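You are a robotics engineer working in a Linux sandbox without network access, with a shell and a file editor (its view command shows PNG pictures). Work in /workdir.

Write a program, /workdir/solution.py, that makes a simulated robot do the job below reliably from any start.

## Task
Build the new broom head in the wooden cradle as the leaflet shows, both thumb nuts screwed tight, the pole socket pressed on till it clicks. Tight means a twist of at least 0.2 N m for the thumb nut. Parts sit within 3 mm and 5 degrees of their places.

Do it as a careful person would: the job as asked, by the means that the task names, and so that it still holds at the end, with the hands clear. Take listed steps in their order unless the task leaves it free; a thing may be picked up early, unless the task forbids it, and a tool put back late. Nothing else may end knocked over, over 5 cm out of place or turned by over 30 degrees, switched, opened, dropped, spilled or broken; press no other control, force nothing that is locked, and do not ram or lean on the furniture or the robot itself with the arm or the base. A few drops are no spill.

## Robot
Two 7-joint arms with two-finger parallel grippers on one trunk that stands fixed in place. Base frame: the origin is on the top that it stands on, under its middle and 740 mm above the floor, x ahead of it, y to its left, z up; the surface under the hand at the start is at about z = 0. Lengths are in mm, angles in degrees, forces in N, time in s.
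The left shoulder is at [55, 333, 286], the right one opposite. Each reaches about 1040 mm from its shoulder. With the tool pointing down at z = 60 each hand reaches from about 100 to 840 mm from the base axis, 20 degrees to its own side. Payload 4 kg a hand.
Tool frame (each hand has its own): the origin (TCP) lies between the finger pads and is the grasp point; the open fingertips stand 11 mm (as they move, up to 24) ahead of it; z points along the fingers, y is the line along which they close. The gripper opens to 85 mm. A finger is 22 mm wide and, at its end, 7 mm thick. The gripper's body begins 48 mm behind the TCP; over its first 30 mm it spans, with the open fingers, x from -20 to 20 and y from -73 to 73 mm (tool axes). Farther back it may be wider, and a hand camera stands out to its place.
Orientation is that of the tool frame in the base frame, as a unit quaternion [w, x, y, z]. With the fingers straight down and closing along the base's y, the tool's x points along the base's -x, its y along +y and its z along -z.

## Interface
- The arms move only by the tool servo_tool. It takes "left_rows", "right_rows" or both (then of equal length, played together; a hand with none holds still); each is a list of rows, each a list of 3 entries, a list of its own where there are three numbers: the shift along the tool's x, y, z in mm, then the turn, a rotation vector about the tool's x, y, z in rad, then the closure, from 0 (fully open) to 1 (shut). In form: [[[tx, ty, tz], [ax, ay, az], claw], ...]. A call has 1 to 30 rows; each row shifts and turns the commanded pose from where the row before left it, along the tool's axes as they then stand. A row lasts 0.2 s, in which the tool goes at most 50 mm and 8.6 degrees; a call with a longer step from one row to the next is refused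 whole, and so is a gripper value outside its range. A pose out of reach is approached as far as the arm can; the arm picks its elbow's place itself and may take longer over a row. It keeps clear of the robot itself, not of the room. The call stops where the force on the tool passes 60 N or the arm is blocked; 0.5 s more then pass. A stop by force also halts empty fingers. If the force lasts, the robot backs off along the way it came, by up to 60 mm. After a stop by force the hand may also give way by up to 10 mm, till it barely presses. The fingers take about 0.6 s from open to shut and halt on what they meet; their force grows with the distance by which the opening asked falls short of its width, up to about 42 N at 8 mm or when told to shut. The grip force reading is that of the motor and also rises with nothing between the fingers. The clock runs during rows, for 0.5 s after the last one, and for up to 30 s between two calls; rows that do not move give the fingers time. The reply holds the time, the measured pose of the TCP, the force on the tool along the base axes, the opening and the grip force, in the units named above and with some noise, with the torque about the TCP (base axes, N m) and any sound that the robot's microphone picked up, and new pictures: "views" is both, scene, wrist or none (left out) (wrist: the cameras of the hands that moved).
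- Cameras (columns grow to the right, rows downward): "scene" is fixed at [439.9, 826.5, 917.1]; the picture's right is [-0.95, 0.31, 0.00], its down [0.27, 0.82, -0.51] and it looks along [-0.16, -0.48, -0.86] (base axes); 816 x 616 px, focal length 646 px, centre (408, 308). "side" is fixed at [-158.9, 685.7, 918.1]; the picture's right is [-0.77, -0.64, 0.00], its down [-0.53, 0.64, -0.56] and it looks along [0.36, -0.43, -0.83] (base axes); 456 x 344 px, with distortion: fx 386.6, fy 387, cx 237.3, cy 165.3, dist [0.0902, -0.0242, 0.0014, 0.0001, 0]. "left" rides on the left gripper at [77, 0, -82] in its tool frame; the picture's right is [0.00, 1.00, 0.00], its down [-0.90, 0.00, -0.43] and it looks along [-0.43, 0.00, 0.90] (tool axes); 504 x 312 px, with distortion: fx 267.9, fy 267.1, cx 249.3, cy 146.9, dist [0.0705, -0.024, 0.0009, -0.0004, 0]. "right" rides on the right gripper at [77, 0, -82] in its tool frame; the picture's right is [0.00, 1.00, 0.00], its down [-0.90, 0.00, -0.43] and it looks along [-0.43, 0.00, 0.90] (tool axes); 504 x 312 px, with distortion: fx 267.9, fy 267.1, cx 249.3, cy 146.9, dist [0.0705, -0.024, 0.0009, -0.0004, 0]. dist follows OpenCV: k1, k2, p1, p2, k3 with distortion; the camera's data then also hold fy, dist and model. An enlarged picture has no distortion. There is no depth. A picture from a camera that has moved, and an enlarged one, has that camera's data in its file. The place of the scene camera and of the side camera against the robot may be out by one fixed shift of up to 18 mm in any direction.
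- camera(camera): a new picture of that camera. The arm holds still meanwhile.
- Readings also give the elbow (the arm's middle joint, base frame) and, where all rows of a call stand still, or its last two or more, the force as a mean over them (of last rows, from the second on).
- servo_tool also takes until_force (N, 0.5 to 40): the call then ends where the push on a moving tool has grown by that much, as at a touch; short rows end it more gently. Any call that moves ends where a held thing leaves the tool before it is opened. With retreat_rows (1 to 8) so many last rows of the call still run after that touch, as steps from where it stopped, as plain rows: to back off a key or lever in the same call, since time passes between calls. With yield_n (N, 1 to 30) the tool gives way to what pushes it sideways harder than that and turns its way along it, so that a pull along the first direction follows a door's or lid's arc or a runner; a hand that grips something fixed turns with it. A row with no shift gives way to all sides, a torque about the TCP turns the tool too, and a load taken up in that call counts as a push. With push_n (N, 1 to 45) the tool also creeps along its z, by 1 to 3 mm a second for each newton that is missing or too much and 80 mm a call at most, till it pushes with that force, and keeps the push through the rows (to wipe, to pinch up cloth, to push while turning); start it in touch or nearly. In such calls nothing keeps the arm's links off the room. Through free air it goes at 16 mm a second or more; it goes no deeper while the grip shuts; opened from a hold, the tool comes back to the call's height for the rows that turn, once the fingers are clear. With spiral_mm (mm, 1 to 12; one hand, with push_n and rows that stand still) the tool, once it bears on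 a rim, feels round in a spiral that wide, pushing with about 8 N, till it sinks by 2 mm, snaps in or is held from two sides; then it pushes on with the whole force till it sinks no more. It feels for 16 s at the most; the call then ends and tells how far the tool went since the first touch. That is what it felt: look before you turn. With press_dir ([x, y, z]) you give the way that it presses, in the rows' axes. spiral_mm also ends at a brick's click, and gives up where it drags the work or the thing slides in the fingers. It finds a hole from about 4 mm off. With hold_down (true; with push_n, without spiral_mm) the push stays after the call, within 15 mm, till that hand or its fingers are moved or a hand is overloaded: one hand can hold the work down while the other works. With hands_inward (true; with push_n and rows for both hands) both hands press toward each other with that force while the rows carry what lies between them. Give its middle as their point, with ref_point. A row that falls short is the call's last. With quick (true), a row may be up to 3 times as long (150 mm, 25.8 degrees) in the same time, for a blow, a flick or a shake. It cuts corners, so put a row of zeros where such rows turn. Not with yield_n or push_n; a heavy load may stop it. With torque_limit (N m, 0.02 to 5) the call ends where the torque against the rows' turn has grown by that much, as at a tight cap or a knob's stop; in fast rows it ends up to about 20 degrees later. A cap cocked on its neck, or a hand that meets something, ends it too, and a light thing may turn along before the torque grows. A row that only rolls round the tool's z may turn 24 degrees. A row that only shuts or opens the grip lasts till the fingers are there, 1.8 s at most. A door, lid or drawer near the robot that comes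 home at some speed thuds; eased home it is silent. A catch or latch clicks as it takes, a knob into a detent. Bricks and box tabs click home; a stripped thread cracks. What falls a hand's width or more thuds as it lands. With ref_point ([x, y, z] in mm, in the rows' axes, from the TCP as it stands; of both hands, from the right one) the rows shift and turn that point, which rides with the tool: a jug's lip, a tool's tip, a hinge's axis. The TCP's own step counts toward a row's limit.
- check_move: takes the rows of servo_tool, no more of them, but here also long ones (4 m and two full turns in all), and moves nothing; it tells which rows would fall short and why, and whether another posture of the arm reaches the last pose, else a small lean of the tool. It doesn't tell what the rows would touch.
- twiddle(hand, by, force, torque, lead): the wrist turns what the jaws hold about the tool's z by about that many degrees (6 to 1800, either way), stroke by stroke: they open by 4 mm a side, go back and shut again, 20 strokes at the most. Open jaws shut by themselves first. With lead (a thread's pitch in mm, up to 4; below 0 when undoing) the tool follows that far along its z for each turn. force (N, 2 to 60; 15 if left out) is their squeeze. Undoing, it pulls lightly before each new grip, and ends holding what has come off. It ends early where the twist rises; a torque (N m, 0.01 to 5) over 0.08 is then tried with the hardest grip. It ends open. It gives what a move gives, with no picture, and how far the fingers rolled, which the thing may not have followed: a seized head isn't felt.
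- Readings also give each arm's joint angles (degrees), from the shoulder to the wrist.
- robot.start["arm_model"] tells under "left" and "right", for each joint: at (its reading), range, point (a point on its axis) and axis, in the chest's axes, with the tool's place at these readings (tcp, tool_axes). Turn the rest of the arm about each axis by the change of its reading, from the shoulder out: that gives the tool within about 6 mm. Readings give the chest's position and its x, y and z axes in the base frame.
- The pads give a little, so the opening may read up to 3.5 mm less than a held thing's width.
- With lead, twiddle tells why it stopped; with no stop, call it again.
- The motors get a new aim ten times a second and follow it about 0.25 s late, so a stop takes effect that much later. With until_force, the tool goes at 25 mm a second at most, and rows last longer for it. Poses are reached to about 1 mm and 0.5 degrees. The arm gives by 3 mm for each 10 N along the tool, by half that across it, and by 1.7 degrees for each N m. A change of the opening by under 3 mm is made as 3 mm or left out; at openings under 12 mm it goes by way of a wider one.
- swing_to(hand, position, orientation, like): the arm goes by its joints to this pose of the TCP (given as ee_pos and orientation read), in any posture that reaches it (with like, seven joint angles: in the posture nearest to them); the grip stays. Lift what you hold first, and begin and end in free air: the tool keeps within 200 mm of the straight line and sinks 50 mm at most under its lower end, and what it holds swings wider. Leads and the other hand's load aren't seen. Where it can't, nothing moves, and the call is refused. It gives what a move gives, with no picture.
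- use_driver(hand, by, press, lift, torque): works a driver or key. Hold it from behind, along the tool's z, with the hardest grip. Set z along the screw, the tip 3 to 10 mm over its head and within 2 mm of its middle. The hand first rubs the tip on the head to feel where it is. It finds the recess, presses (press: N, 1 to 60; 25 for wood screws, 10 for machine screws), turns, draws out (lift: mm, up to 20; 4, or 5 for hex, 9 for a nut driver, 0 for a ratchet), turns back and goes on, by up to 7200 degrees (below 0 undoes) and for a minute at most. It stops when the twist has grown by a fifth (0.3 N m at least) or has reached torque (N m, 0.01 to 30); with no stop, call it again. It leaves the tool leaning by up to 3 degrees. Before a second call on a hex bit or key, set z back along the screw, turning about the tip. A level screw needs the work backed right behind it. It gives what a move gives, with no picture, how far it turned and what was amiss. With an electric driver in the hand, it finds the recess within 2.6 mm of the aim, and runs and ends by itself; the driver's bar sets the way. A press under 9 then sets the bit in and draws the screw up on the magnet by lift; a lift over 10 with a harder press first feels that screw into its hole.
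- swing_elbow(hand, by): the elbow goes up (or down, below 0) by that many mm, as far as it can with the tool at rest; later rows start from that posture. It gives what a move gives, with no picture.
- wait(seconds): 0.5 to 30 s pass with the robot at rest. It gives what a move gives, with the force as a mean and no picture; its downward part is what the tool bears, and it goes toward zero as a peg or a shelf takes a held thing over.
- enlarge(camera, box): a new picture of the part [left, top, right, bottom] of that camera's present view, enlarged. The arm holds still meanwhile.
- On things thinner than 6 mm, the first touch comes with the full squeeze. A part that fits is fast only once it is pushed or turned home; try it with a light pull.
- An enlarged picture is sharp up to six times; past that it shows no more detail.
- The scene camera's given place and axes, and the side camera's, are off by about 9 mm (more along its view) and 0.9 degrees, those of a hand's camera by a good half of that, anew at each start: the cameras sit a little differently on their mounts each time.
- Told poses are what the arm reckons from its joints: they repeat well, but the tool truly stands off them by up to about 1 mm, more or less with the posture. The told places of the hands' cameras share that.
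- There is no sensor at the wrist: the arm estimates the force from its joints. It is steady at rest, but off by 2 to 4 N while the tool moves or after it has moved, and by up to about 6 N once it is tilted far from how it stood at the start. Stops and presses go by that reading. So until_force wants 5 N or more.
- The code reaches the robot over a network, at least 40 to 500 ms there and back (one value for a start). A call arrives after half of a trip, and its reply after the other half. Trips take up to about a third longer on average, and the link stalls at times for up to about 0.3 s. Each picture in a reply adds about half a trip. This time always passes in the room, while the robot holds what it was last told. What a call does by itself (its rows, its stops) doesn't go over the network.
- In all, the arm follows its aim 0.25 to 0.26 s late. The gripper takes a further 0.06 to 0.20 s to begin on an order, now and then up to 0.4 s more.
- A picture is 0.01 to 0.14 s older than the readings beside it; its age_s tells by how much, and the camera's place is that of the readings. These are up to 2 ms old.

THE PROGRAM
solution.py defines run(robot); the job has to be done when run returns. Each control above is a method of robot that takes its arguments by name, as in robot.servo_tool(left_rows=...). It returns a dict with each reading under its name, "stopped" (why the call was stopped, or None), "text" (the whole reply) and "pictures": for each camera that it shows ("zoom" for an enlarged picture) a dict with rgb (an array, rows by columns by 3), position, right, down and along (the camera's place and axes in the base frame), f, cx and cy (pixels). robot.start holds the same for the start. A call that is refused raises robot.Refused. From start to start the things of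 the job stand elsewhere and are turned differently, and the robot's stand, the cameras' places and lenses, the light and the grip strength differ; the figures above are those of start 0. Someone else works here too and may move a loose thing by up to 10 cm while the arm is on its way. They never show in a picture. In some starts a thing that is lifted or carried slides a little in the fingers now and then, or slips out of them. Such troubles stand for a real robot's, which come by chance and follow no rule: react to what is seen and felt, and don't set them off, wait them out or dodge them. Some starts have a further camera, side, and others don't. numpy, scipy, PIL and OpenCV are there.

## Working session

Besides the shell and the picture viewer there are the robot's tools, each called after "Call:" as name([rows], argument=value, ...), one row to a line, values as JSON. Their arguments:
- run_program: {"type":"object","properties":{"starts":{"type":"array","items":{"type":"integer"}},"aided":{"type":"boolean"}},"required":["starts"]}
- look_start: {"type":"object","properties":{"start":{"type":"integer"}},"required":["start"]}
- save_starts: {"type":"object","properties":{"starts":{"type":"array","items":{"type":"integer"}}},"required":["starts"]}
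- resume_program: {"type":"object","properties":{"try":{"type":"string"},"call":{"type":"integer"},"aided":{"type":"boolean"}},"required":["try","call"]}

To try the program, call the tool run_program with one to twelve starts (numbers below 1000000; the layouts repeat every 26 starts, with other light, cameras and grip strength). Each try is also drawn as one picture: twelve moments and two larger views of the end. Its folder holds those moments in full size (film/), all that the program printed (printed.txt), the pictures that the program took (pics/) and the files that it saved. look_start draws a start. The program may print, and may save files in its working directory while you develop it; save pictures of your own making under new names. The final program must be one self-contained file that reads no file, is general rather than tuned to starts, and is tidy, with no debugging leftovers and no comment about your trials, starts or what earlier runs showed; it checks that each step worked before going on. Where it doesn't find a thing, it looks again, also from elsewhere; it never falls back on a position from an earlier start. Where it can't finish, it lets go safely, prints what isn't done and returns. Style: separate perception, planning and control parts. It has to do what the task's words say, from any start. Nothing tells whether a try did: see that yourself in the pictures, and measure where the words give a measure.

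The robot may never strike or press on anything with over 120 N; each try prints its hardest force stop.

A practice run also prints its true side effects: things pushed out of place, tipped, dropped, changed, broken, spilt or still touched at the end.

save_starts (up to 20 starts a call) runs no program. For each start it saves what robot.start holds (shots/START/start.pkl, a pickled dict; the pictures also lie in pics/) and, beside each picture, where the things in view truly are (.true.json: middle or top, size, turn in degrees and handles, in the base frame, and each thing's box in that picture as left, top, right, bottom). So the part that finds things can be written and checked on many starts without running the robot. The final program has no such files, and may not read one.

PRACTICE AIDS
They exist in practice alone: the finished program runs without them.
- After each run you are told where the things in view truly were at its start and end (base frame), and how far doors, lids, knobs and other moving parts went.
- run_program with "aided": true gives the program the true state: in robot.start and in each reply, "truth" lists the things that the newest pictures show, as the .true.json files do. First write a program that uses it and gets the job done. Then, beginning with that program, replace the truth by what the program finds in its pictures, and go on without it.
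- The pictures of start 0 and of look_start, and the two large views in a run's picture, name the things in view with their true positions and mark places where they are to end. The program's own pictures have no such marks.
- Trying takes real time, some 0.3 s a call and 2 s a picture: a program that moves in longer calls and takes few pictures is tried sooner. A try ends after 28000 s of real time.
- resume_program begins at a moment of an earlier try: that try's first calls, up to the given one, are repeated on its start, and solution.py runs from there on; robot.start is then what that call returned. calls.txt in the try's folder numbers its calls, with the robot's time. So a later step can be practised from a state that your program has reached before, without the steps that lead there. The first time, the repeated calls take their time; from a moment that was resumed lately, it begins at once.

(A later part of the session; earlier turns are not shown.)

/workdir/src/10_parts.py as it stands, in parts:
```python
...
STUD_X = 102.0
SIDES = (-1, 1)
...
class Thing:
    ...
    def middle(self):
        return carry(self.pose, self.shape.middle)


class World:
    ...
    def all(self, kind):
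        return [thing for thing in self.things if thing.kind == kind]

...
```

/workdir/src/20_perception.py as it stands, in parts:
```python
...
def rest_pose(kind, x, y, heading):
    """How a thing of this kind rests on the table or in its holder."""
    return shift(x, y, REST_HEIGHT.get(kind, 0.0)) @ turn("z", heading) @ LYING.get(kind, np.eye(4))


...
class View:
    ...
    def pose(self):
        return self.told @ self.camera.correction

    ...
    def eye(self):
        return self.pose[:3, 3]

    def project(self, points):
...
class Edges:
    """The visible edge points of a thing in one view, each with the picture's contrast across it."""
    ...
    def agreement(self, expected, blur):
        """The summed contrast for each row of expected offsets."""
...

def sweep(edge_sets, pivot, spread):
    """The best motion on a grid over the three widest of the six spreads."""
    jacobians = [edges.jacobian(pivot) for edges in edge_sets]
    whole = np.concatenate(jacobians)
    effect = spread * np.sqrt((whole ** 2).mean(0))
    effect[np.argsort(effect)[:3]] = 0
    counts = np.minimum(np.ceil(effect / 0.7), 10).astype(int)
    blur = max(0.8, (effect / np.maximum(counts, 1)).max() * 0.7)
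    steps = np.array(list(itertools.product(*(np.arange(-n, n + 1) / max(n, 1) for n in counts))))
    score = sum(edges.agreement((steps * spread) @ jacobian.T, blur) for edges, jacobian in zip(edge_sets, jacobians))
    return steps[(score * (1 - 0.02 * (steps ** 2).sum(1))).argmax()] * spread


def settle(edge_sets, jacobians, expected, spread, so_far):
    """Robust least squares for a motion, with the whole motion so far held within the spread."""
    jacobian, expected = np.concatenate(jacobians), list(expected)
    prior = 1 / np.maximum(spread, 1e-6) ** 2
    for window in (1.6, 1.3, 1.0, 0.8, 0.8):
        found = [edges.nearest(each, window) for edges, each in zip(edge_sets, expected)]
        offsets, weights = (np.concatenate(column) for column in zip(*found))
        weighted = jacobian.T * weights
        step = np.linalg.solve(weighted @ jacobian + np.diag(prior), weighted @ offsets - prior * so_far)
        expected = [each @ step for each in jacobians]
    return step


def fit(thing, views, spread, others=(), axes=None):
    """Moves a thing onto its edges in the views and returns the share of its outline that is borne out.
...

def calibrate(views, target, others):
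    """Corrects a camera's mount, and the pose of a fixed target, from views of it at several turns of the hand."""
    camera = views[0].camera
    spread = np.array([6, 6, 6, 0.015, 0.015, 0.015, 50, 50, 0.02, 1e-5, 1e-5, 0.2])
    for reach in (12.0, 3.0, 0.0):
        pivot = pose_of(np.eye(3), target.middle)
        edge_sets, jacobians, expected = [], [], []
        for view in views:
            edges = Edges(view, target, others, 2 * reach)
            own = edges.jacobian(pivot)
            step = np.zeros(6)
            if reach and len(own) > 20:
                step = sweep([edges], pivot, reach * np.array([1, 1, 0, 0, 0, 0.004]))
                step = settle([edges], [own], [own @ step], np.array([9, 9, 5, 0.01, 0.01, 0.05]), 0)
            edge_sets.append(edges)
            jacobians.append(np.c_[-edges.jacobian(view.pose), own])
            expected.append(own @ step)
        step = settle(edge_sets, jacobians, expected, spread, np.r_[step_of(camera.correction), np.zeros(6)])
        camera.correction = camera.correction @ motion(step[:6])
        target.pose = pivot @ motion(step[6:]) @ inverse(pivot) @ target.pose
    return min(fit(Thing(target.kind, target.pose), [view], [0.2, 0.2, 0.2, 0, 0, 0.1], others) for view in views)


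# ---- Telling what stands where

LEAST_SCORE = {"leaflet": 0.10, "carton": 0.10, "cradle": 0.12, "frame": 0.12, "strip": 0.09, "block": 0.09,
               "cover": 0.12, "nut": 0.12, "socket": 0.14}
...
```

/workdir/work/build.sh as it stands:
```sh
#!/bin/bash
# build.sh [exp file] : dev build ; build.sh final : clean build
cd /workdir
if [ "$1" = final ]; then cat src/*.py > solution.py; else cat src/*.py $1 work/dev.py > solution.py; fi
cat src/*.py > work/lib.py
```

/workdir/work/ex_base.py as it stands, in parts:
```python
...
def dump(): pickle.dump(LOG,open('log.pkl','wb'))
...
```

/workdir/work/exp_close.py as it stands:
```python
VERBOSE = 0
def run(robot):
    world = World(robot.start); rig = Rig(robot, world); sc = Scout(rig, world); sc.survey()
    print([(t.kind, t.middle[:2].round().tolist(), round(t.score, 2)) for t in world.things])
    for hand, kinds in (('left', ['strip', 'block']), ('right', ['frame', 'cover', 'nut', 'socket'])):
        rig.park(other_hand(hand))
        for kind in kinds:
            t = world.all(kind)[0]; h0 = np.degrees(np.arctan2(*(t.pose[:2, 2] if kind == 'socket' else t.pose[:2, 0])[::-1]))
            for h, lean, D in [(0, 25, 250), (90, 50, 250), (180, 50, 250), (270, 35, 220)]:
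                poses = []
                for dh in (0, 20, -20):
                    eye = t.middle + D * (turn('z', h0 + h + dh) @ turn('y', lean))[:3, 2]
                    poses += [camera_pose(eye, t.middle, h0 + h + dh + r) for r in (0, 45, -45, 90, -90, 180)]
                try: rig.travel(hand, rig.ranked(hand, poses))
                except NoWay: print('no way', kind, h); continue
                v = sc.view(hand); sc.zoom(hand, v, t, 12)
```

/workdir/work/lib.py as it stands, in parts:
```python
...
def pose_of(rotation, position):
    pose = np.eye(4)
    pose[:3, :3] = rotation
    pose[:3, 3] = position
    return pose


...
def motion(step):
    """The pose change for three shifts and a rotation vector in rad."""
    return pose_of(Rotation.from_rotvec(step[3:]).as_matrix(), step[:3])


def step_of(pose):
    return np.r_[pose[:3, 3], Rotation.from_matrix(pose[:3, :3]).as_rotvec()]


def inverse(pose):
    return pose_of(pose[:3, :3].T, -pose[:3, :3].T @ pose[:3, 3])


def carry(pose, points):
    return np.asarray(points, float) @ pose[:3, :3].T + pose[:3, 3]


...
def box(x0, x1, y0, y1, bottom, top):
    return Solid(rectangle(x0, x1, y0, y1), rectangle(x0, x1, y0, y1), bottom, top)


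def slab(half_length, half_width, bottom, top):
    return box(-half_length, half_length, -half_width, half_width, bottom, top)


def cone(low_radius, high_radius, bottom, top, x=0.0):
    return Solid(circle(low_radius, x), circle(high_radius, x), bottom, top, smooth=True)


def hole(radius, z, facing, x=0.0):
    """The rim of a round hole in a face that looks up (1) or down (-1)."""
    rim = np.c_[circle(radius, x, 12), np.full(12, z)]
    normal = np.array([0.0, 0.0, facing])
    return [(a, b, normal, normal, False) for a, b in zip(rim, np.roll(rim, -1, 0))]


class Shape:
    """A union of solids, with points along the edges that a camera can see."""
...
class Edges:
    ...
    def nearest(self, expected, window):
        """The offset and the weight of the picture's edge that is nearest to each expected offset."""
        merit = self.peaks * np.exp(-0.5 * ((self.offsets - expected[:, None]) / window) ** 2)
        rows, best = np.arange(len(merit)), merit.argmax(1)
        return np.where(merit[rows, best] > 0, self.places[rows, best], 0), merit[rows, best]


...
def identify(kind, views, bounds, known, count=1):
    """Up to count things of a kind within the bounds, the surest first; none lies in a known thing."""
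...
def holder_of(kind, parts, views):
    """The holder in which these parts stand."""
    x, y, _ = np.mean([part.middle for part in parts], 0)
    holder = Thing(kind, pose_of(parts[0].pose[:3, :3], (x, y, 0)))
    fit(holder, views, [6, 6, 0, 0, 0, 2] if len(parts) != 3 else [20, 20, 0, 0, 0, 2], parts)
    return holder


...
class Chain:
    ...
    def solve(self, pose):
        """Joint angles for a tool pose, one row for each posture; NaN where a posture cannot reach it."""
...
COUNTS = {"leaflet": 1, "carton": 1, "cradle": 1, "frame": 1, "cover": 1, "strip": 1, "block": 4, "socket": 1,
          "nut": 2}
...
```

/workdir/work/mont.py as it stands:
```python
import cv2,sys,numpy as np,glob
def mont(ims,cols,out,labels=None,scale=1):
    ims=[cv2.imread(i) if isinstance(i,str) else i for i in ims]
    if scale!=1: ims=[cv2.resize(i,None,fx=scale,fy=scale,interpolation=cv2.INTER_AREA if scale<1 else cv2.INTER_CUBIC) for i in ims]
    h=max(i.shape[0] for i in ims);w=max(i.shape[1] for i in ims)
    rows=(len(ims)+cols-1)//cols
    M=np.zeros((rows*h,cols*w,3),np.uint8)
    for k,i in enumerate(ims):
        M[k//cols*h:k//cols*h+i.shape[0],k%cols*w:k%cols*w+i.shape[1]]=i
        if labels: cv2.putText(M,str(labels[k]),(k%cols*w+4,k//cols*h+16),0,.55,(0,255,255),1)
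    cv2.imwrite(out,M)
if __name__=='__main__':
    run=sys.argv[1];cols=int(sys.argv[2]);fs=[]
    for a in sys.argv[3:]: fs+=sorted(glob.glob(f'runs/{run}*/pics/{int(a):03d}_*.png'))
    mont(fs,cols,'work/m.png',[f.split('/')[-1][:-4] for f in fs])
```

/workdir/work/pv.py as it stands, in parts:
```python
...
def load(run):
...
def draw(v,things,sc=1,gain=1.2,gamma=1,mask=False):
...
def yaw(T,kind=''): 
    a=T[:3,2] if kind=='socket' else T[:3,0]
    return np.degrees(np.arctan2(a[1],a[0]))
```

View /workdir/work/m.png

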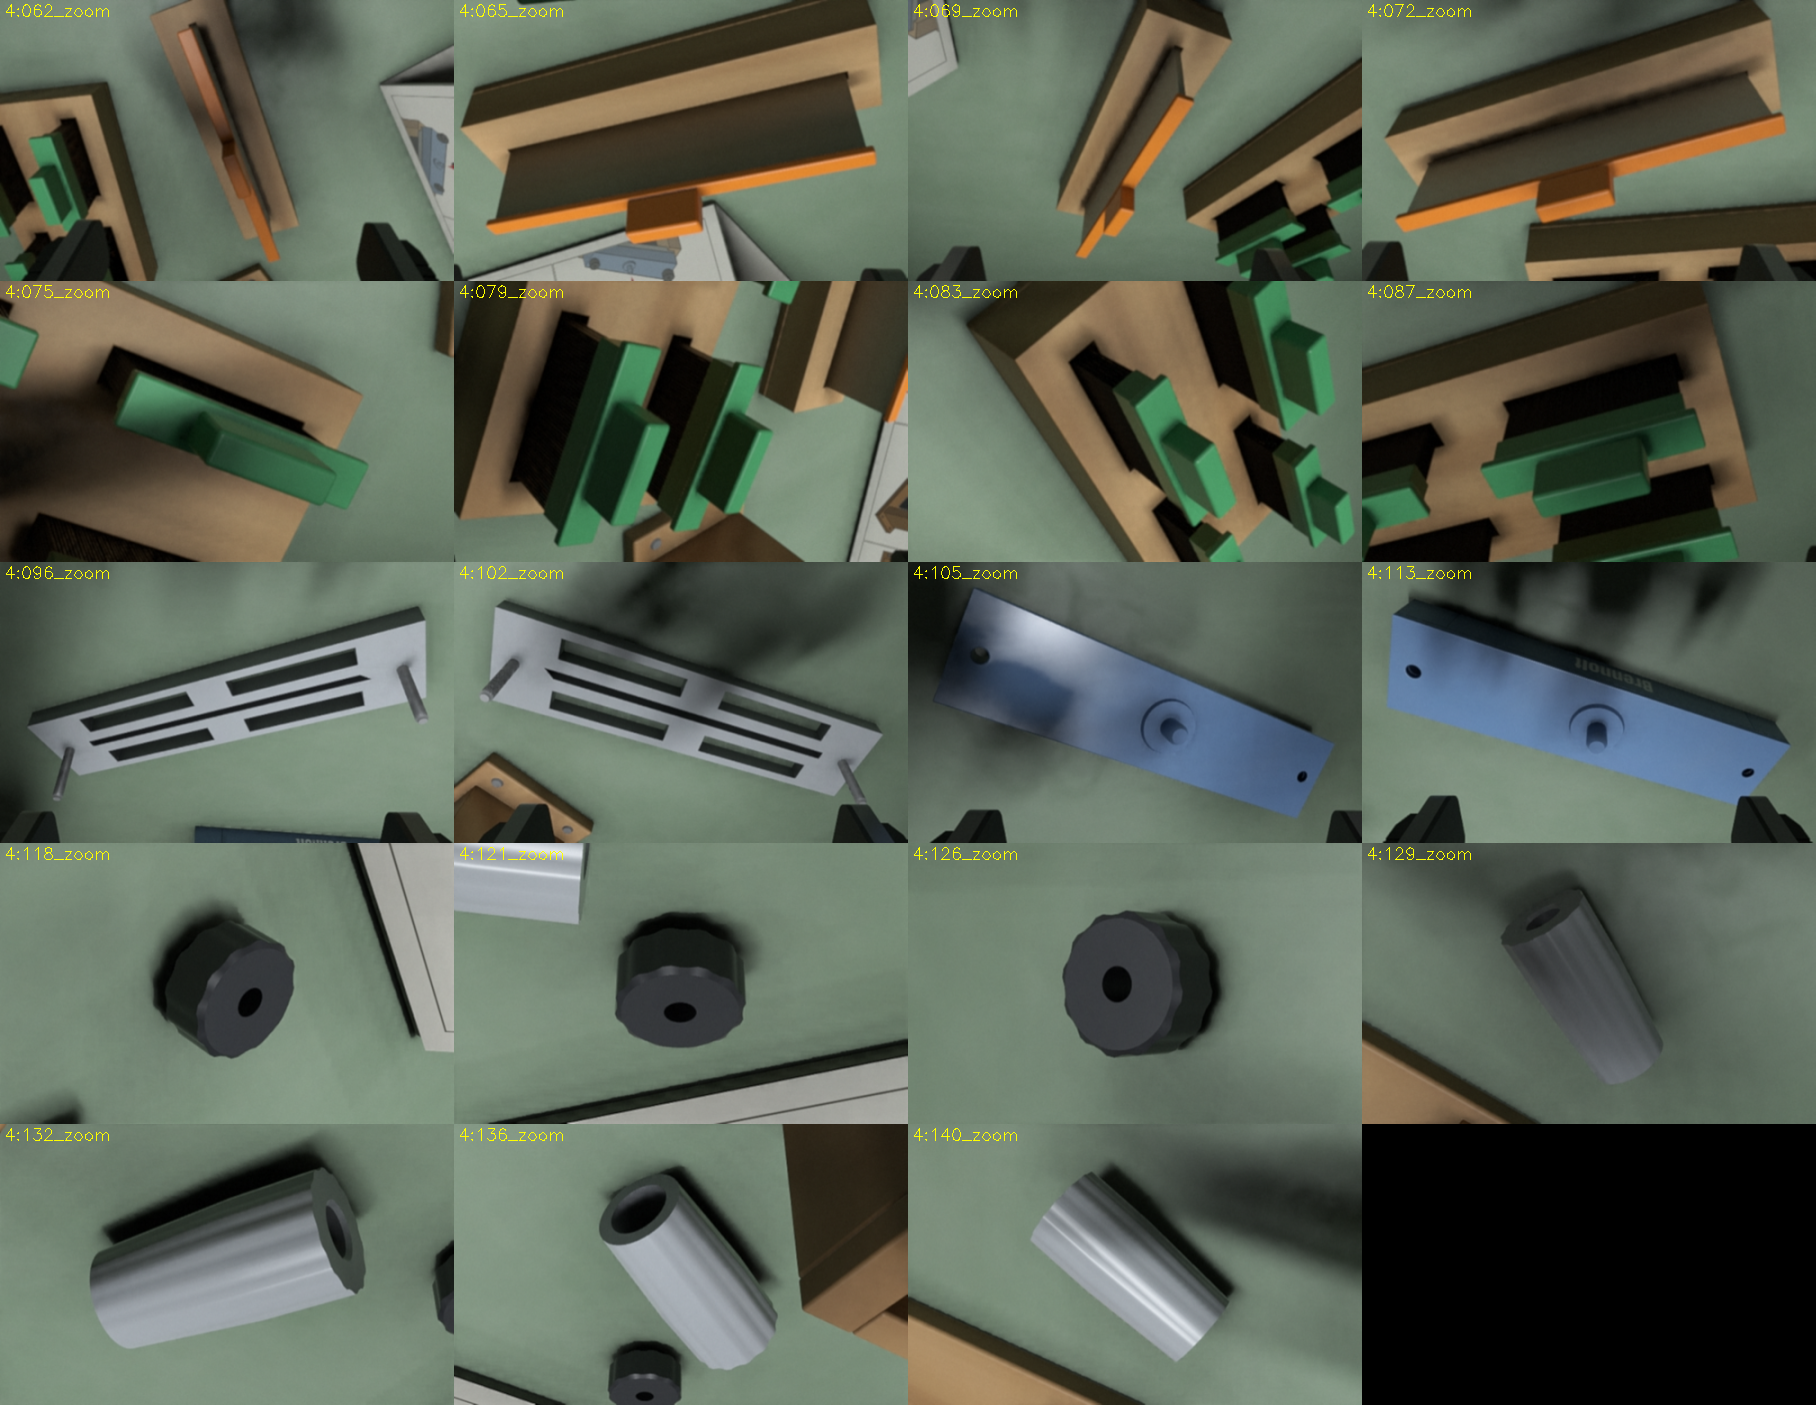

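```bash
cd /workdir && python3 - <<'EOF'
import re
p='src/20_perception.py'; s=open(p).read()
a=s.index('def sweep('); b=s.index('def settle(')
s=s[:a]+'''def sweep(edge_sets, pivot, spread):
    """The motion, on a grid within the six spreads, that lays the edges best on those of the pictures."""
    jacobians = [edges.jacobian(pivot) for edges in edge_sets]
    effect = spread * np.sqrt((np.concatenate(jacobians) ** 2).mean(0))
    cell = 0.7
    while np.prod(2 * np.round(effect / cell) + 1) > 6000:
        cell *= 1.1
    steps = np.array(list(itertools.product(*(np.arange(-n, n + 1) / max(n, 1) for n in np.round(effect / cell)))))
    score = sum(edges.agreement((steps * spread) @ jacobian.T, max(0.8, 0.7 * cell))
                for edges, jacobian in zip(edge_sets, jacobians))
    return steps[(score * (1 - 0.02 * (steps ** 2).sum(1))).argmax()] * spread


'''+s[b:]
a=s.index('def calibrate('); b=s.index('# ---- Telling')
s=s[:a]+'''def calibrate(views, target, others):
    """Corrects a camera's mount, and the pose of a fixed target, from views of it at several turns of the hand.

    Returns the share of the target's outline that the views then bear out.
    """
    camera = views[0].camera
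    spread = np.array([6, 6, 6, 0.015, 0.015, 0.015, 50, 50, 0.02, 1e-5, 1e-5, 0.2])
    for reach in (12.0, 6.0, 3.0, 0.0, 0.0):
        pivot = pose_of(np.eye(3), target.middle)
        edge_sets, jacobians, expected = [], [], []
        for view in views:
            alone = Thing(target.kind, target.pose)
            if reach:
                fit(alone, [view], reach * np.array([1, 1, 0.7, 0.04, 0.04, 0.2]), others, view.pose[:3, :3])
            edges = Edges(view, target, others, 2 * reach)
            edge_sets.append(edges)
            jacobians.append(np.c_[-edges.jacobian(view.pose), edges.jacobian(pivot)])
            moved = view.project(carry(alone.pose @ inverse(target.pose), edges.points))
            expected.append(((moved - edges.pixels) * edges.normals).sum(1))
        step = settle(edge_sets, jacobians, expected, spread, np.r_[step_of(camera.correction), np.zeros(6)])
        camera.correction = camera.correction @ motion(step[:6])
        target.pose = pivot @ motion(step[6:]) @ inverse(pivot) @ target.pose
    return fit(target, views, np.zeros(6), others)


'''+s[b:]
open(p,'w').write(s)
EOF
work/build.sh work/exp_close.py; cat > work/t1.py <<'EOF'
from pv import *
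for run,cr in (('010_start3',(300,-90)),('010_start4',(250,260)),('010_start12',(300,-40))):
    L,V,tr=load(run)
    if run=='010_start12': continue
    for h,vs in (('right',V[8:14]),('left',V[14:20])):
      for extra in (0,1):
        for d in ((6,-5,1),(-6,4,-1)):
            vs[0].camera.correction=np.eye(4)
            c=Thing('cradle',rest_pose('cradle',cr[0]+d[0],cr[1]+d[1],-90+d[2]))
            t=time.time()
            s=calibrate(vs+([v for v in V[:8] if v.hand==h] if extra else []),c,[])
            print(run,h,extra,round(s,2),step_of(vs[0].camera.correction)*[1,1,1,57,57,57],c.pose[:3,3],round(yaw(c.pose),2),round(time.time()-t,1))
EOF
cd work && python3 t1.py
```

```text
010_start3 right 0 0.73 [-2.37 -4.26  4.12  0.19  0.23  0.04] [300.02 -89.78   0.  ] -90.04 1.5
010_start3 right 0 0.72 [-2.42 -4.26  4.12  0.19  0.24  0.02] [300.03 -89.77   0.  ] -90.02 1.5
010_start3 right 1 0.7 [-2.34 -4.52  4.17  0.11  0.22  0.03] [300.   -89.78  -0.01] -90.04 1.9
010_start3 right 1 0.7 [-2.34 -4.55  4.23  0.08  0.22  0.09] [299.96 -89.79  -0.01] -90.08 2.0
010_start3 left 0 0.77 [-1.79  1.26 -0.6   0.17  0.25 -0.54] [300.2  -89.87   0.  ] -89.97 1.3
010_start3 left 0 0.77 [-1.79  1.28 -0.59  0.17  0.25 -0.54] [300.21 -89.87   0.  ] -89.98 1.3
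010_start3 left 1 0.76 [-1.63  1.74 -0.62  0.27  0.22 -0.52] [300.21 -89.85  -0.01] -90.0 1.6
010_start3 left 1 0.76 [-1.48  1.72 -0.65  0.26  0.19 -0.52] [300.2  -89.85  -0.01] -90.0 1.6
010_start4 right 0 0.75 [-1.25 -0.66 -1.28 -0.26  0.5  -0.13] [249.91 260.27   0.  ] -90.12 1.4
010_start4 right 0 0.75 [-1.22 -0.67 -1.27 -0.27  0.49 -0.14] [249.91 260.27   0.  ] -90.12 1.4
010_start4 right 1 0.73 [-1.61 -1.54 -1.28 -0.48  0.57 -0.11] [249.91 260.29   0.02] -90.13 1.6
010_start4 right 1 0.73 [-1.59 -1.56 -1.28 -0.48  0.56 -0.12] [249.91 260.3    0.02] -90.13 1.6
010_start4 left 0 0.75 [ 0.11 -5.68 -2.34 -0.35 -0.2  -0.65] [249.91 260.43  -0.  ] -89.99 1.3
010_start4 left 0 0.75 [ 0.14 -5.68 -2.33 -0.35 -0.2  -0.64] [249.9  260.43  -0.  ] -90.0 1.2
010_start4 left 1 0.75 [-0.64 -5.45 -2.3  -0.3  -0.04 -0.58] [249.93 260.44   0.  ] -90.01 1.8
010_start4 left 1 0.75 [-0.59 -5.47 -2.3  -0.3  -0.05 -0.58] [249.9  260.43   0.01] -90.01 1.9
```

```bash
cd /workdir/work && cat > df2.py <<'EOF'
from pv import *
def setup(run,cr):
    L,V,tr=load(run)
    for h,vs in (('right',V[8:14]),('left',V[14:20])):
        c=Thing('cradle',rest_pose('cradle',cr[0],cr[1],-90))
        calibrate(vs+[v for v in V[:8] if v.hand==h],c,[])
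    things=[c]
    for k in ['leaflet','carton','frame','cover','strip','block','socket','nut']:
        things+=identify(k,V[:20],(30,760,-850,950),things,COUNTS[k])
    for t in things:
        if t.kind not in('leaflet','carton'): t.score=fit(t,V[:20],[2,2,0,0,0,2],[o for o in things if o is not t])
    return V,things
if __name__=='__main__':
    D={r:setup(r,c) for r,c in (('010_start3',(300,-90)),('010_start4',(250,260)))}
    for r,(V,things) in D.items():
        print(r,[(t.kind,t.middle.round(1).tolist(),round(yaw(t.pose,t.kind),1),round(t.score,2)) for t in things])
        for v in V: v._colours={}
    pickle.dump(D,open('/tmp/D.pkl','wb'))
EOF
python3 df2.py; cat ../runs/010_start4/printed.txt | head -20; python3 - <<'EOF'
import json,glob
for s in (3,4):
    seen={}
    for f in glob.glob(f'/workdir/shots/{s}/pics/*.true.json'):
        d=json.load(open(f))
        for t in (d if isinstance(d,list) else d['things']): seen[(t['name'],tuple(t['centre']))]=t
    for k,t in seen.items(): print(s,k,t.get('size'),t.get('yaw',t.get('turn')))
EOF
```

```text
010_start3 [('cradle', [300.1, -89.8, 41.0], np.float64(-90.0), 0.73), ('leaflet', [626.5, -70.1, 132.5], np.float64(90.7), 0.25), ('carton', [659.2, -530.2, 60.0], np.float64(83.9), 0.2), ('frame', [423.8, -113.8, 24.5], np.float64(63.4), 0.83), ('cover', [239.9, -370.0, 22.5], np.float64(99.1), 0.8), ('strip', [435.2, 190.3, 50.0], np.float64(90.6), 0.58), ('block', [335.2, 270.4, 50.0], np.float64(84.3), 0.67), ('block', [278.8, 275.8, 50.0], np.float64(85.3), 0.58), ('block', [269.8, 175.9, 50.0], np.float64(85.3), 0.54), ('block', [325.8, 170.9, 50.0], np.float64(85.2), 0.52), ('socket', [363.4, -340.0, 14.0], np.float64(29.3), 0.47), ('nut', [571.6, -350.2, 8.0], np.float64(-0.0), 0.82), ('nut', [371.8,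 -558.7, 8.0], np.float64(-0.0), 0.81)]
010_start4 [('cradle', [249.9, 260.4, 41.0], np.float64(-90.1), 0.74), ('leaflet', [563.6, 313.3, 132.5], np.float64(89.5), 0.27), ('carton', [608.4, -179.7, 60.0], np.float64(83.8), 0.25), ('frame', [237.4, -12.8, 24.5], np.float64(30.7), 0.78), ('cover', [361.6, -197.3, 22.5], np.float64(2.3), 0.73), ('strip', [357.1, 556.6, 50.0], np.float64(78.0), 0.52), ('block', [194.6, 626.8, 50.0], np.float64(65.3), 0.55), ('block', [202.4, 513.3, 50.0], np.float64(65.5), 0.54), ('block', [244.8, 603.6, 50.0], np.float64(65.1), 0.54), ('block', [151.7, 536.1, 50.0], np.float64(65.0), 0.49), ('socket', [357.5, 156.0, 14.0], np.float64(55.9), 0.54), ('nut', [420.3, 181.0, 8.0], np.float64(0.1), 0.81), ('nut', [507.9, -25.4, 8.0], np.float64(0.0), 0.77)]
right calib 0.7259266479729636 [-1.3 -0.7 -1.3 -0.3  0.5 -0.2] [249.9 260.3   0. ] 6
left calib 0.7199191964071199 [ 0.2 -5.8 -2.3 -0.4 -0.2 -0.7] [249.9 260.4   0. ] 6
[('cradle', [250.0, 260.0], 0.24), ('leaflet', [564.0, 314.0], 0.26), ('carton', [609.0, -179.0], 0.28), ('frame', [237.0, -13.0], 0.54), ('cover', [362.0, -197.0], 0.46), ('strip', [356.0, 556.0], 0.29), ('block', [202.0, 513.0], 0.29), ('block', [194.0, 627.0], 0.26), ('block', [245.0, 604.0], 0.25), ('block', [151.0, 537.0], 0.24), ('socket', [358.0, 156.0], 0.39), ('nut', [420.0, 181.0], 0.6), ('nut', [507.0, -25.0], 0.53)]
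no way nut 0
3 ('slotted frame', (424.0, -114.0, 25.0)) [228.0, 56.0, 49.0] -117.0
3 ('bristle block', (279.0, 275.0, 50.0)) [74.0, 15.0, 88.0] -95.0
3 ('bristle block', (335.0, 269.0, 50.0)) [74.0, 15.0, 88.0] -95.0
3 ('bristle block', (270.0, 175.0, 50.0)) [74.0, 15.0, 88.0] -95.0
3 ('bristle block', (326.0, 170.0, 50.0)) [74.0, 15.0, 88.0] -95.0
3 ('squeegee strip', (434.0, 190.0, 50.0)) [176.0, 9.0, 88.0] -90.0
3 ('head cover', (240.0, -370.0, 23.0)) [228.0, 56.0, 45.0] -81.0
3 ('thumb nut', (373.0, -558.0, 8.0)) [27.0, 27.0, 16.0] 110.0
3 ('thumb nut', (571.0, -350.0, 8.0)) [27.0, 27.0, 16.0] -178.0
3 ('pole socket', (362.0, -336.0, 15.0)) [30.0, 30.0, 60.0] -150.0
3 ('leaflet', (625.0, -70.0, 133.0)) [420.0, 193.0, 265.0] -89.0
3 ('strip holder', (433.0, 190.0, 15.0)) [200.0, 50.0, 30.0] -90.0
3 ('refill carton', (660.0, -530.0, 60.0)) [250.0, 70.0, 120.0] -96.0
3 ('bristle holder', (303.0, 222.0, 18.0)) [200.0, 100.0, 36.0] -95.0
4 ('slotted frame', (238.0, -13.0, 25.0)) [228.0, 56.0, 49.0] -149.0
4 ('bristle block', (194.0, 626.0, 50.0)) [74.0, 15.0, 88.0] -115.0
4 ('bristle block', (245.0, 602.0, 50.0)) [74.0, 15.0, 88.0] -115.0
4 ('bristle block', (152.0, 536.0, 50.0)) [74.0, 15.0, 88.0] -115.0
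4 ('bristle block', (203.0, 512.0, 50.0)) [74.0, 15.0, 88.0] -115.0
4 ('squeegee strip', (356.0, 556.0, 50.0)) [176.0, 9.0, 88.0] -102.0
4 ('head cover', (362.0, -198.0, 23.0)) [228.0, 56.0, 45.0] -178.0
4 ('thumb nut', (508.0, -25.0, 8.0)) [27.0, 27.0, 16.0] -67.0
4 ('thumb nut', (420.0, 181.0, 8.0)) [27.0, 27.0, 16.0] -28.0
4 ('pole socket', (356.0, 156.0, 15.0)) [30.0, 30.0, 60.0] -116.0
4 ('bristle holder', (199.0, 569.0, 18.0)) [200.0, 100.0, 36.0] -115.0
4 ('leaflet', (563.0, 313.0, 133.0)) [420.0, 193.0, 265.0] -91.0
4 ('refill carton', (610.0, -180.0, 60.0)) [250.0, 70.0, 120.0] -96.0
4 ('strip holder', (355.0, 556.0, 15.0)) [200.0, 50.0, 30.0] -102.0
```

```bash
cd /workdir/work && cat > df3.py <<'EOF'
from pv import *
D=pickle.load(open('/tmp/D.pkl','rb'))
def mk(kind,d):
    if kind=='strip': return Shape([slab(d['bl'],d['bw'],0,d['z1']+1),slab(d['L'],d['W'],d['z1'],d['z2']),slab(d['tl'],d['tw'],d['z2']-1,d['z3'])],spacing=2)
    if kind=='block': return Shape([slab(d['bl'],d['bw'],0,d['z0']+1),slab(d['nl'],d['nw'],d['z0'],d['z1']+1),slab(d['L'],d['W'],d['z1'],d['z2']),slab(d['tl'],d['tw'],d['z2']-1,d['z3'])],spacing=1.5)
    if kind=='cover': return Shape([slab(d['L'],d['W'],0,d['z1']),cone(d['r1'],d['r1'],d['z1']-1,d['z2']),cone(d['r2'],d['r2'],d['z2']-1,d['z3'])],hole(d['hr'],d['z1'],1,-102)+hole(d['hr'],d['z1'],1,102))
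    if kind=='nut': return Shape([cone(d['r1'],d['r1'],d['z1'],d['z2']),cone(8,8,0,d['z1']+1)],hole(d['hr'],d['z2'],1))
    if kind=='socket': return Shape([cone(d['r1'],d['r2'],0,d['z2'])],hole(d['hr1'],0,-1)+hole(d['hr2'],d['z2'],1))
    if kind=='frame':
        solids = [cone(d['r'], d['r'], 11, d['z2'], x=side * STUD_X) for side in SIDES]
        for side in SIDES:
            solids += [box(-d['L'], d['L'], side * d['y2'], side * d['W'], 0, d['z1']), box(-d['L'], d['L'], side * d['y0'], side * d['y1'], 0, d['z1']),
                   box(side * d['x0'], side * d['L'], -d['W'], d['W'], 0, d['z1']), box(-d['x1'], d['x1'], side * d['y0'], side * d['W'], 0, d['z1'])]
            solids += [box(end * d['x2'], end * d['L'], side * d['y0'], side * d['W'], 0, d['z1']) for end in SIDES]
        return Shape(solids)
    if kind=='cradle':
        solids = [slab(d['BL'], d['BW'], 0, d['z0'])]
        for end in SIDES:
            solids += [box(end * d['x0'], end * d['x2'], -d['W'], d['W'], 1, d['z1']), box(end * d['x1'], end * d['x2'], -d['W'], d['W'], 1, d['z2'])]
            solids += [box(end * d['x0'], end * d['x2'], side * d['w'], side * d['W'], 1, d['z2']) for side in SIDES]
        return Shape(solids)
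DIMS=dict(strip=dict(bl=84.5,bw=1.75,z1=65,z2=69,L=88,W=4.5,tl=15.5,tw=4.4,z3=88),
 block=dict(bl=32,bw=5,z0=55,nl=34,nw=5.75,z1=66,L=37,W=7.5,z2=69,tl=17.7,tw=4.9,z3=88),
 cover=dict(L=114,W=28,z1=27,r1=15,z2=29,r2=6,z3=45,hr=3.6),nut=dict(r1=13.3,z1=3,z2=16,hr=3),socket=dict(r1=15,r2=13,z2=60,hr1=6,hr2=9),
 frame=dict(L=114,W=28,z1=12,x0=86.6,x1=11.4,x2=80.7,y0=2.7,y1=10.2,y2=22.8,z2=49,r=3),
 cradle=dict(BL=150.5,BW=45,z0=7.5,x0=98.5,x1=115.6,x2=128.2,W=38,w=29.5,z1=74,z2=82))
def field(kind,d,name,P):
    "displacement of local points per unit of the parameter: nearest point of the changed shape"
    from scipy.spatial import cKDTree
    a=mk(kind,d);b=mk(kind,{**d,name:d[name]+0.013})
    i=cKDTree(a.points).query(P)[1];j=cKDTree(b.points).query(a.points[i])[1]
    dp=b.points[j]-a.points[i];t=a.tangents[i];dp-=t*(dp*t).sum(1)[:,None]
    dp[np.linalg.norm(dp,axis=1)>.03]=0
    return dp/0.013
kind=sys.argv[1];d=DIMS[kind];names=list(d);items=[]
for r,(V,things) in D.items():
    for t in things:
        if t.kind!=kind: continue
        vs=[v for v in (V[20:] if kind!='cradle' else V[8:20]) if np.linalg.norm(v.eye-t.middle)<330 and (v.zoom or kind in('frame','cover','cradle')) and (abs(v.project(t.middle)-v.size/2)<v.size*.5).all()]
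        oth=[o for o in things if o is not t]
        if kind in('strip','block'): oth.append(holder_of(kind+' holder',[o for o in things if o.kind==kind],V[:20]))
        if kind=='socket': t.pose=rest_pose(kind,*{'010_start3':(362,-336,-150),'010_start4':(356,156,-116)}[r])
        if vs: items.append((t,vs,oth))
for it in range(6):
    sh=mk(kind,d);A=np.eye(len(d))/1.5**2;b=np.zeros(len(d));res=[]
    for t,vs,oth in items:
        t.shape=sh
        fit(t,vs,([3,3,2,3,3,6] if kind=='socket' else [2,2,0,1.5,1.5,2] if kind in('strip','block') else [2,2,0,0,0,2]),oth)
        for v in vs:
            e=Edges(v,t,oth,2)
            if len(e.points)<10: continue
            P=carry(inverse(t.pose),e.points)
            Jd=np.stack([((field(kind,d,n,P)@t.pose[:3,:3].T)*e.slopes).sum(1) for n in names],1)
            Jp=e.jacobian(pose_of(np.eye(3),t.middle))[:,:3];Pp=np.eye(3)/.4**2
            ex=np.zeros(len(P))
            for k in range(3):
                off,w=e.nearest(ex,max(1,e.scale*(1.2 if it<3 else .6)));w=w/max(1,e.scale)**2
                H=np.linalg.inv((Jp.T*w)@Jp+Pp);ex=Jp@H@(Jp.T*w)@off
            C=(Jd.T*w)@Jp
            A+=(Jd.T*w)@Jd-C@H@C.T;b+=(Jd.T*w)@off-C@H@(Jp.T*w)@off
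            res.append((H@(Jp.T*w)@off))
    x=np.linalg.solve(A,b)
    for n,xx in zip(names,x): d[n]+=xx
print({n:(round(float(d[n]),2),round(float(s),2)) for n,s in zip(names,np.sqrt(np.diag(np.linalg.inv(A))))});print('view residual rms',np.sqrt((np.array(res)**2).mean(0)))
ims=[]
for t,vs,oth in items:
    print(t.middle,round(yaw(t.pose,kind),1),t.pose[:3,2],len(vs))
    t.shape=mk(kind,d)
    if len(vs)>=2: ims+=[draw(v,[t],1,1.3,.8) for v in vs[:4]]
mont(ims[:12],4,'/workdir/work/m.png',None,1)
EOF
cat mont.py | head -8; for k in strip block cover nut frame cradle socket; do echo $k; python3 df3.py $k; done
```

```text
import cv2,sys,numpy as np,glob
def mont(ims,cols,out,labels=None,scale=1):
    ims=[cv2.imread(i) if isinstance(i,str) else i for i in ims]
    if scale!=1: ims=[cv2.resize(i,None,fx=scale,fy=scale,interpolation=cv2.INTER_AREA if scale<1 else cv2.INTER_CUBIC) for i in ims]
    h=max(i.shape[0] for i in ims);w=max(i.shape[1] for i in ims)
    rows=(len(ims)+cols-1)//cols
    M=np.zeros((rows*h,cols*w,3),np.uint8)
    for k,i in enumerate(ims):
strip
{'bl': (85.38, 0.12), 'bw': (1.74, 0.09), 'z1': (67.41, 0.22), 'z2': (70.08, 0.2), 'L': (88.05, 0.14), 'W': (4.38, 0.03), 'tl': (15.65, 0.08), 'tw': (4.26, 0.06), 'z3': (87.51, 0.21)}
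view residual rms [0.14 0.16 0.1 ]
[433.9  190.16  49.75] 90.4 [ 0.02 -0.    1.  ] 4
[356.61 556.1   49.75] 77.5 [ 0.02 -0.01  1.  ] 4
block
{'bl': (32.2, 0.07), 'bw': (4.38, 0.07), 'z0': (54.29, 0.15), 'nl': (33.65, 0.07), 'nw': (5.54, 0.06), 'z1': (67.1, 0.14), 'L': (36.89, 0.06), 'W': (7.41, 0.04), 'z2': (69.88, 0.12), 'tl': (17.67, 0.05), 'tw': (4.7, 0.04), 'z3': (87.31, 0.12)}
view residual rms [0.12 0.22 0.14]
[335.64 269.08  49.66] 84.7 [-0.01  0.    1.  ] 6
[279.32 274.83  49.66] 84.8 [0. 0. 1.] 2
[325.76 170.21  49.66] 84.6 [ 0.   -0.01  1.  ] 2
[194.52 626.49  49.66] 64.7 [0.01 0.   1.  ] 1
[202.76 511.92  49.66] 64.6 [-0.01  0.    1.  ] 4
[245.05 602.43  49.66] 64.8 [ 0. -0.  1.] 2
[151.63 536.15  49.66] 64.9 [ 0.01 -0.    1.  ] 3
cover
{'L': (114.3, 0.07), 'W': (27.92, 0.03), 'z1': (25.81, 0.07), 'r1': (14.92, 0.07), 'z2': (28.78, 0.13), 'r2': (5.4, 0.06), 'z3': (45.62, 0.15), 'hr': (3.68, 0.06)}
view residual rms [0.28 0.42 0.37]
[ 239.98 -369.75   22.69] 99.2 [ 0. -0.  1.] 10
[ 362.18 -197.23   22.69] 2.0 [ 0. -0.  1.] 7
nut
{'r1': (13.3, 0.08), 'z1': (1.2, 0.33), 'z2': (15.73, 0.24), 'hr': (3.34, 0.15)}
view residual rms [0.15 0.1  0.14]
[ 372.71 -558.27    7.88] -2.1 [-0. -0.  1.] 3
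[420.85 180.35   7.88] 0.7 [ 0. -0.  1.] 4
frame
{'L': (114.07, 0.06), 'W': (28.08, 0.03), 'z1': (11.68, 0.06), 'x0': (86.48, 0.34), 'x1': (11.62, 0.08), 'x2': (80.63, 0.08), 'y0': (2.47, 0.03), 'y1': (10.4, 0.03), 'y2': (22.64, 0.03), 'z2': (49.15, 0.14), 'r': (2.86, 0.04)}
view residual rms [0.24 0.35 0.53]
[ 423.41 -113.54   24.51] 63.4 [-0. -0.  1.] 6
[237.77 -12.65  24.51] 30.8 [ 0. -0.  1.] 6
cradle
{'BL': (151.24, 0.12), 'BW': (45.56, 0.04), 'z0': (8.2, 0.23), 'x0': (98.75, 0.07), 'x1': (115.96, 0.09), 'x2': (128.41, 0.09), 'W': (37.84, 0.03), 'w': (29.55, 0.05), 'z1': (72.9, 0.17), 'z2': (81.25, 0.15)}
view residual rms [0.23 0.4  0.28]
[300.1  -89.83  40.63] -90.0 [-0.  0.  1.] 12
[249.91 260.31  40.64] -90.1 [-0. -0.  1.] 12
socket
{'r1': (15.14, 0.09), 'r2': (13.64, 0.1), 'z2': (59.93, 0.17), 'hr1': (7.13, 0.31), 'hr2': (9.2, 0.19)}
view residual rms [0.11 0.13 0.06]
[ 362.35 -336.56   14.98] -150.5 [-0.87 -0.49 -0.07] 4
[356.44 155.79  15.03] -115.0 [-0.42 -0.9  -0.07] 4
```

View /workdir/work/m.png

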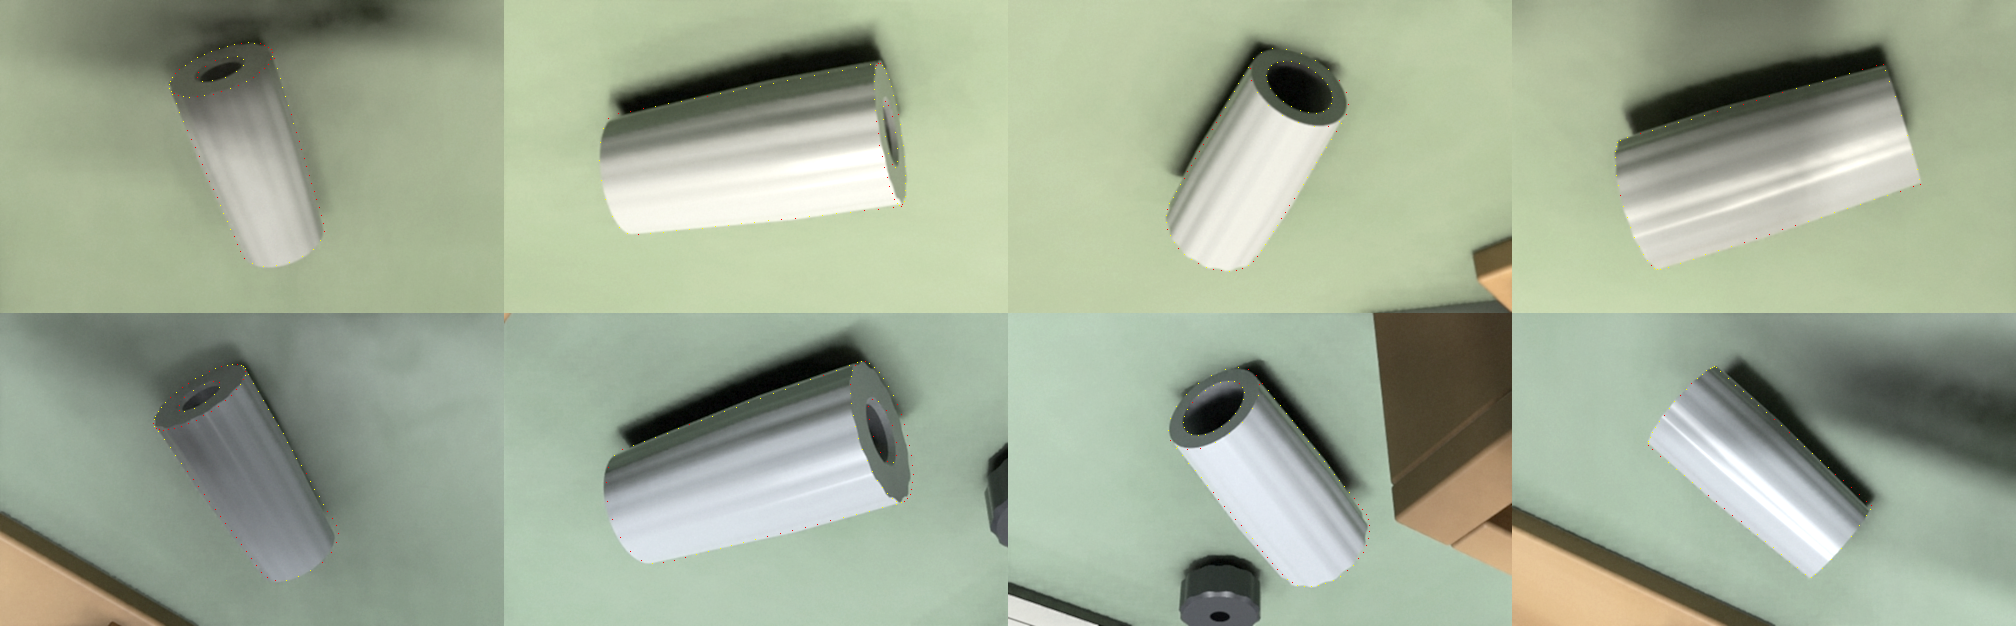

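```bash
cd /workdir/work && ls /tmp/D.pkl && python3 - <<'EOF'
s=open('df3.py').read()
s=s.replace("Shape([cone(d['r1'],d['r2'],0,d['z2'])],","Shape([cone(d['r1'],d['r1'],0,d['z1']),cone(d['r1'],d['r2'],d['z1'],d['z2'])],").replace("socket=dict(r1=15,r2=13,z2=60,hr1=6,hr2=9)","socket=dict(r1=14.8,r2=13,z1=24,z2=60,hr1=7,hr2=9)")
s=s.replace("draw(v,[t],1,1.3,.8) for v in vs[:4]]","draw(v,[t],2,1.1,.8)[:,120:-120] for v in vs[1:4]]").replace("mont(ims[:12],4","mont(ims[:6],3")
open('df3.py','w').write(s)
EOF
python3 df3.py socket
```

```text
/tmp/D.pkl
{'r1': (15.05, 0.07), 'r2': (13.19, 0.11), 'z1': (26.0, 1.35), 'z2': (60.24, 0.17), 'hr1': (7.49, 0.29), 'hr2': (9.11, 0.19)}
view residual rms [0.17 0.14 0.04]
[ 362.28 -336.58   14.78] -150.2 [-0.87 -0.5  -0.05] 4
[356.42 155.72  15.01] -115.3 [-0.43 -0.9  -0.06] 4
```

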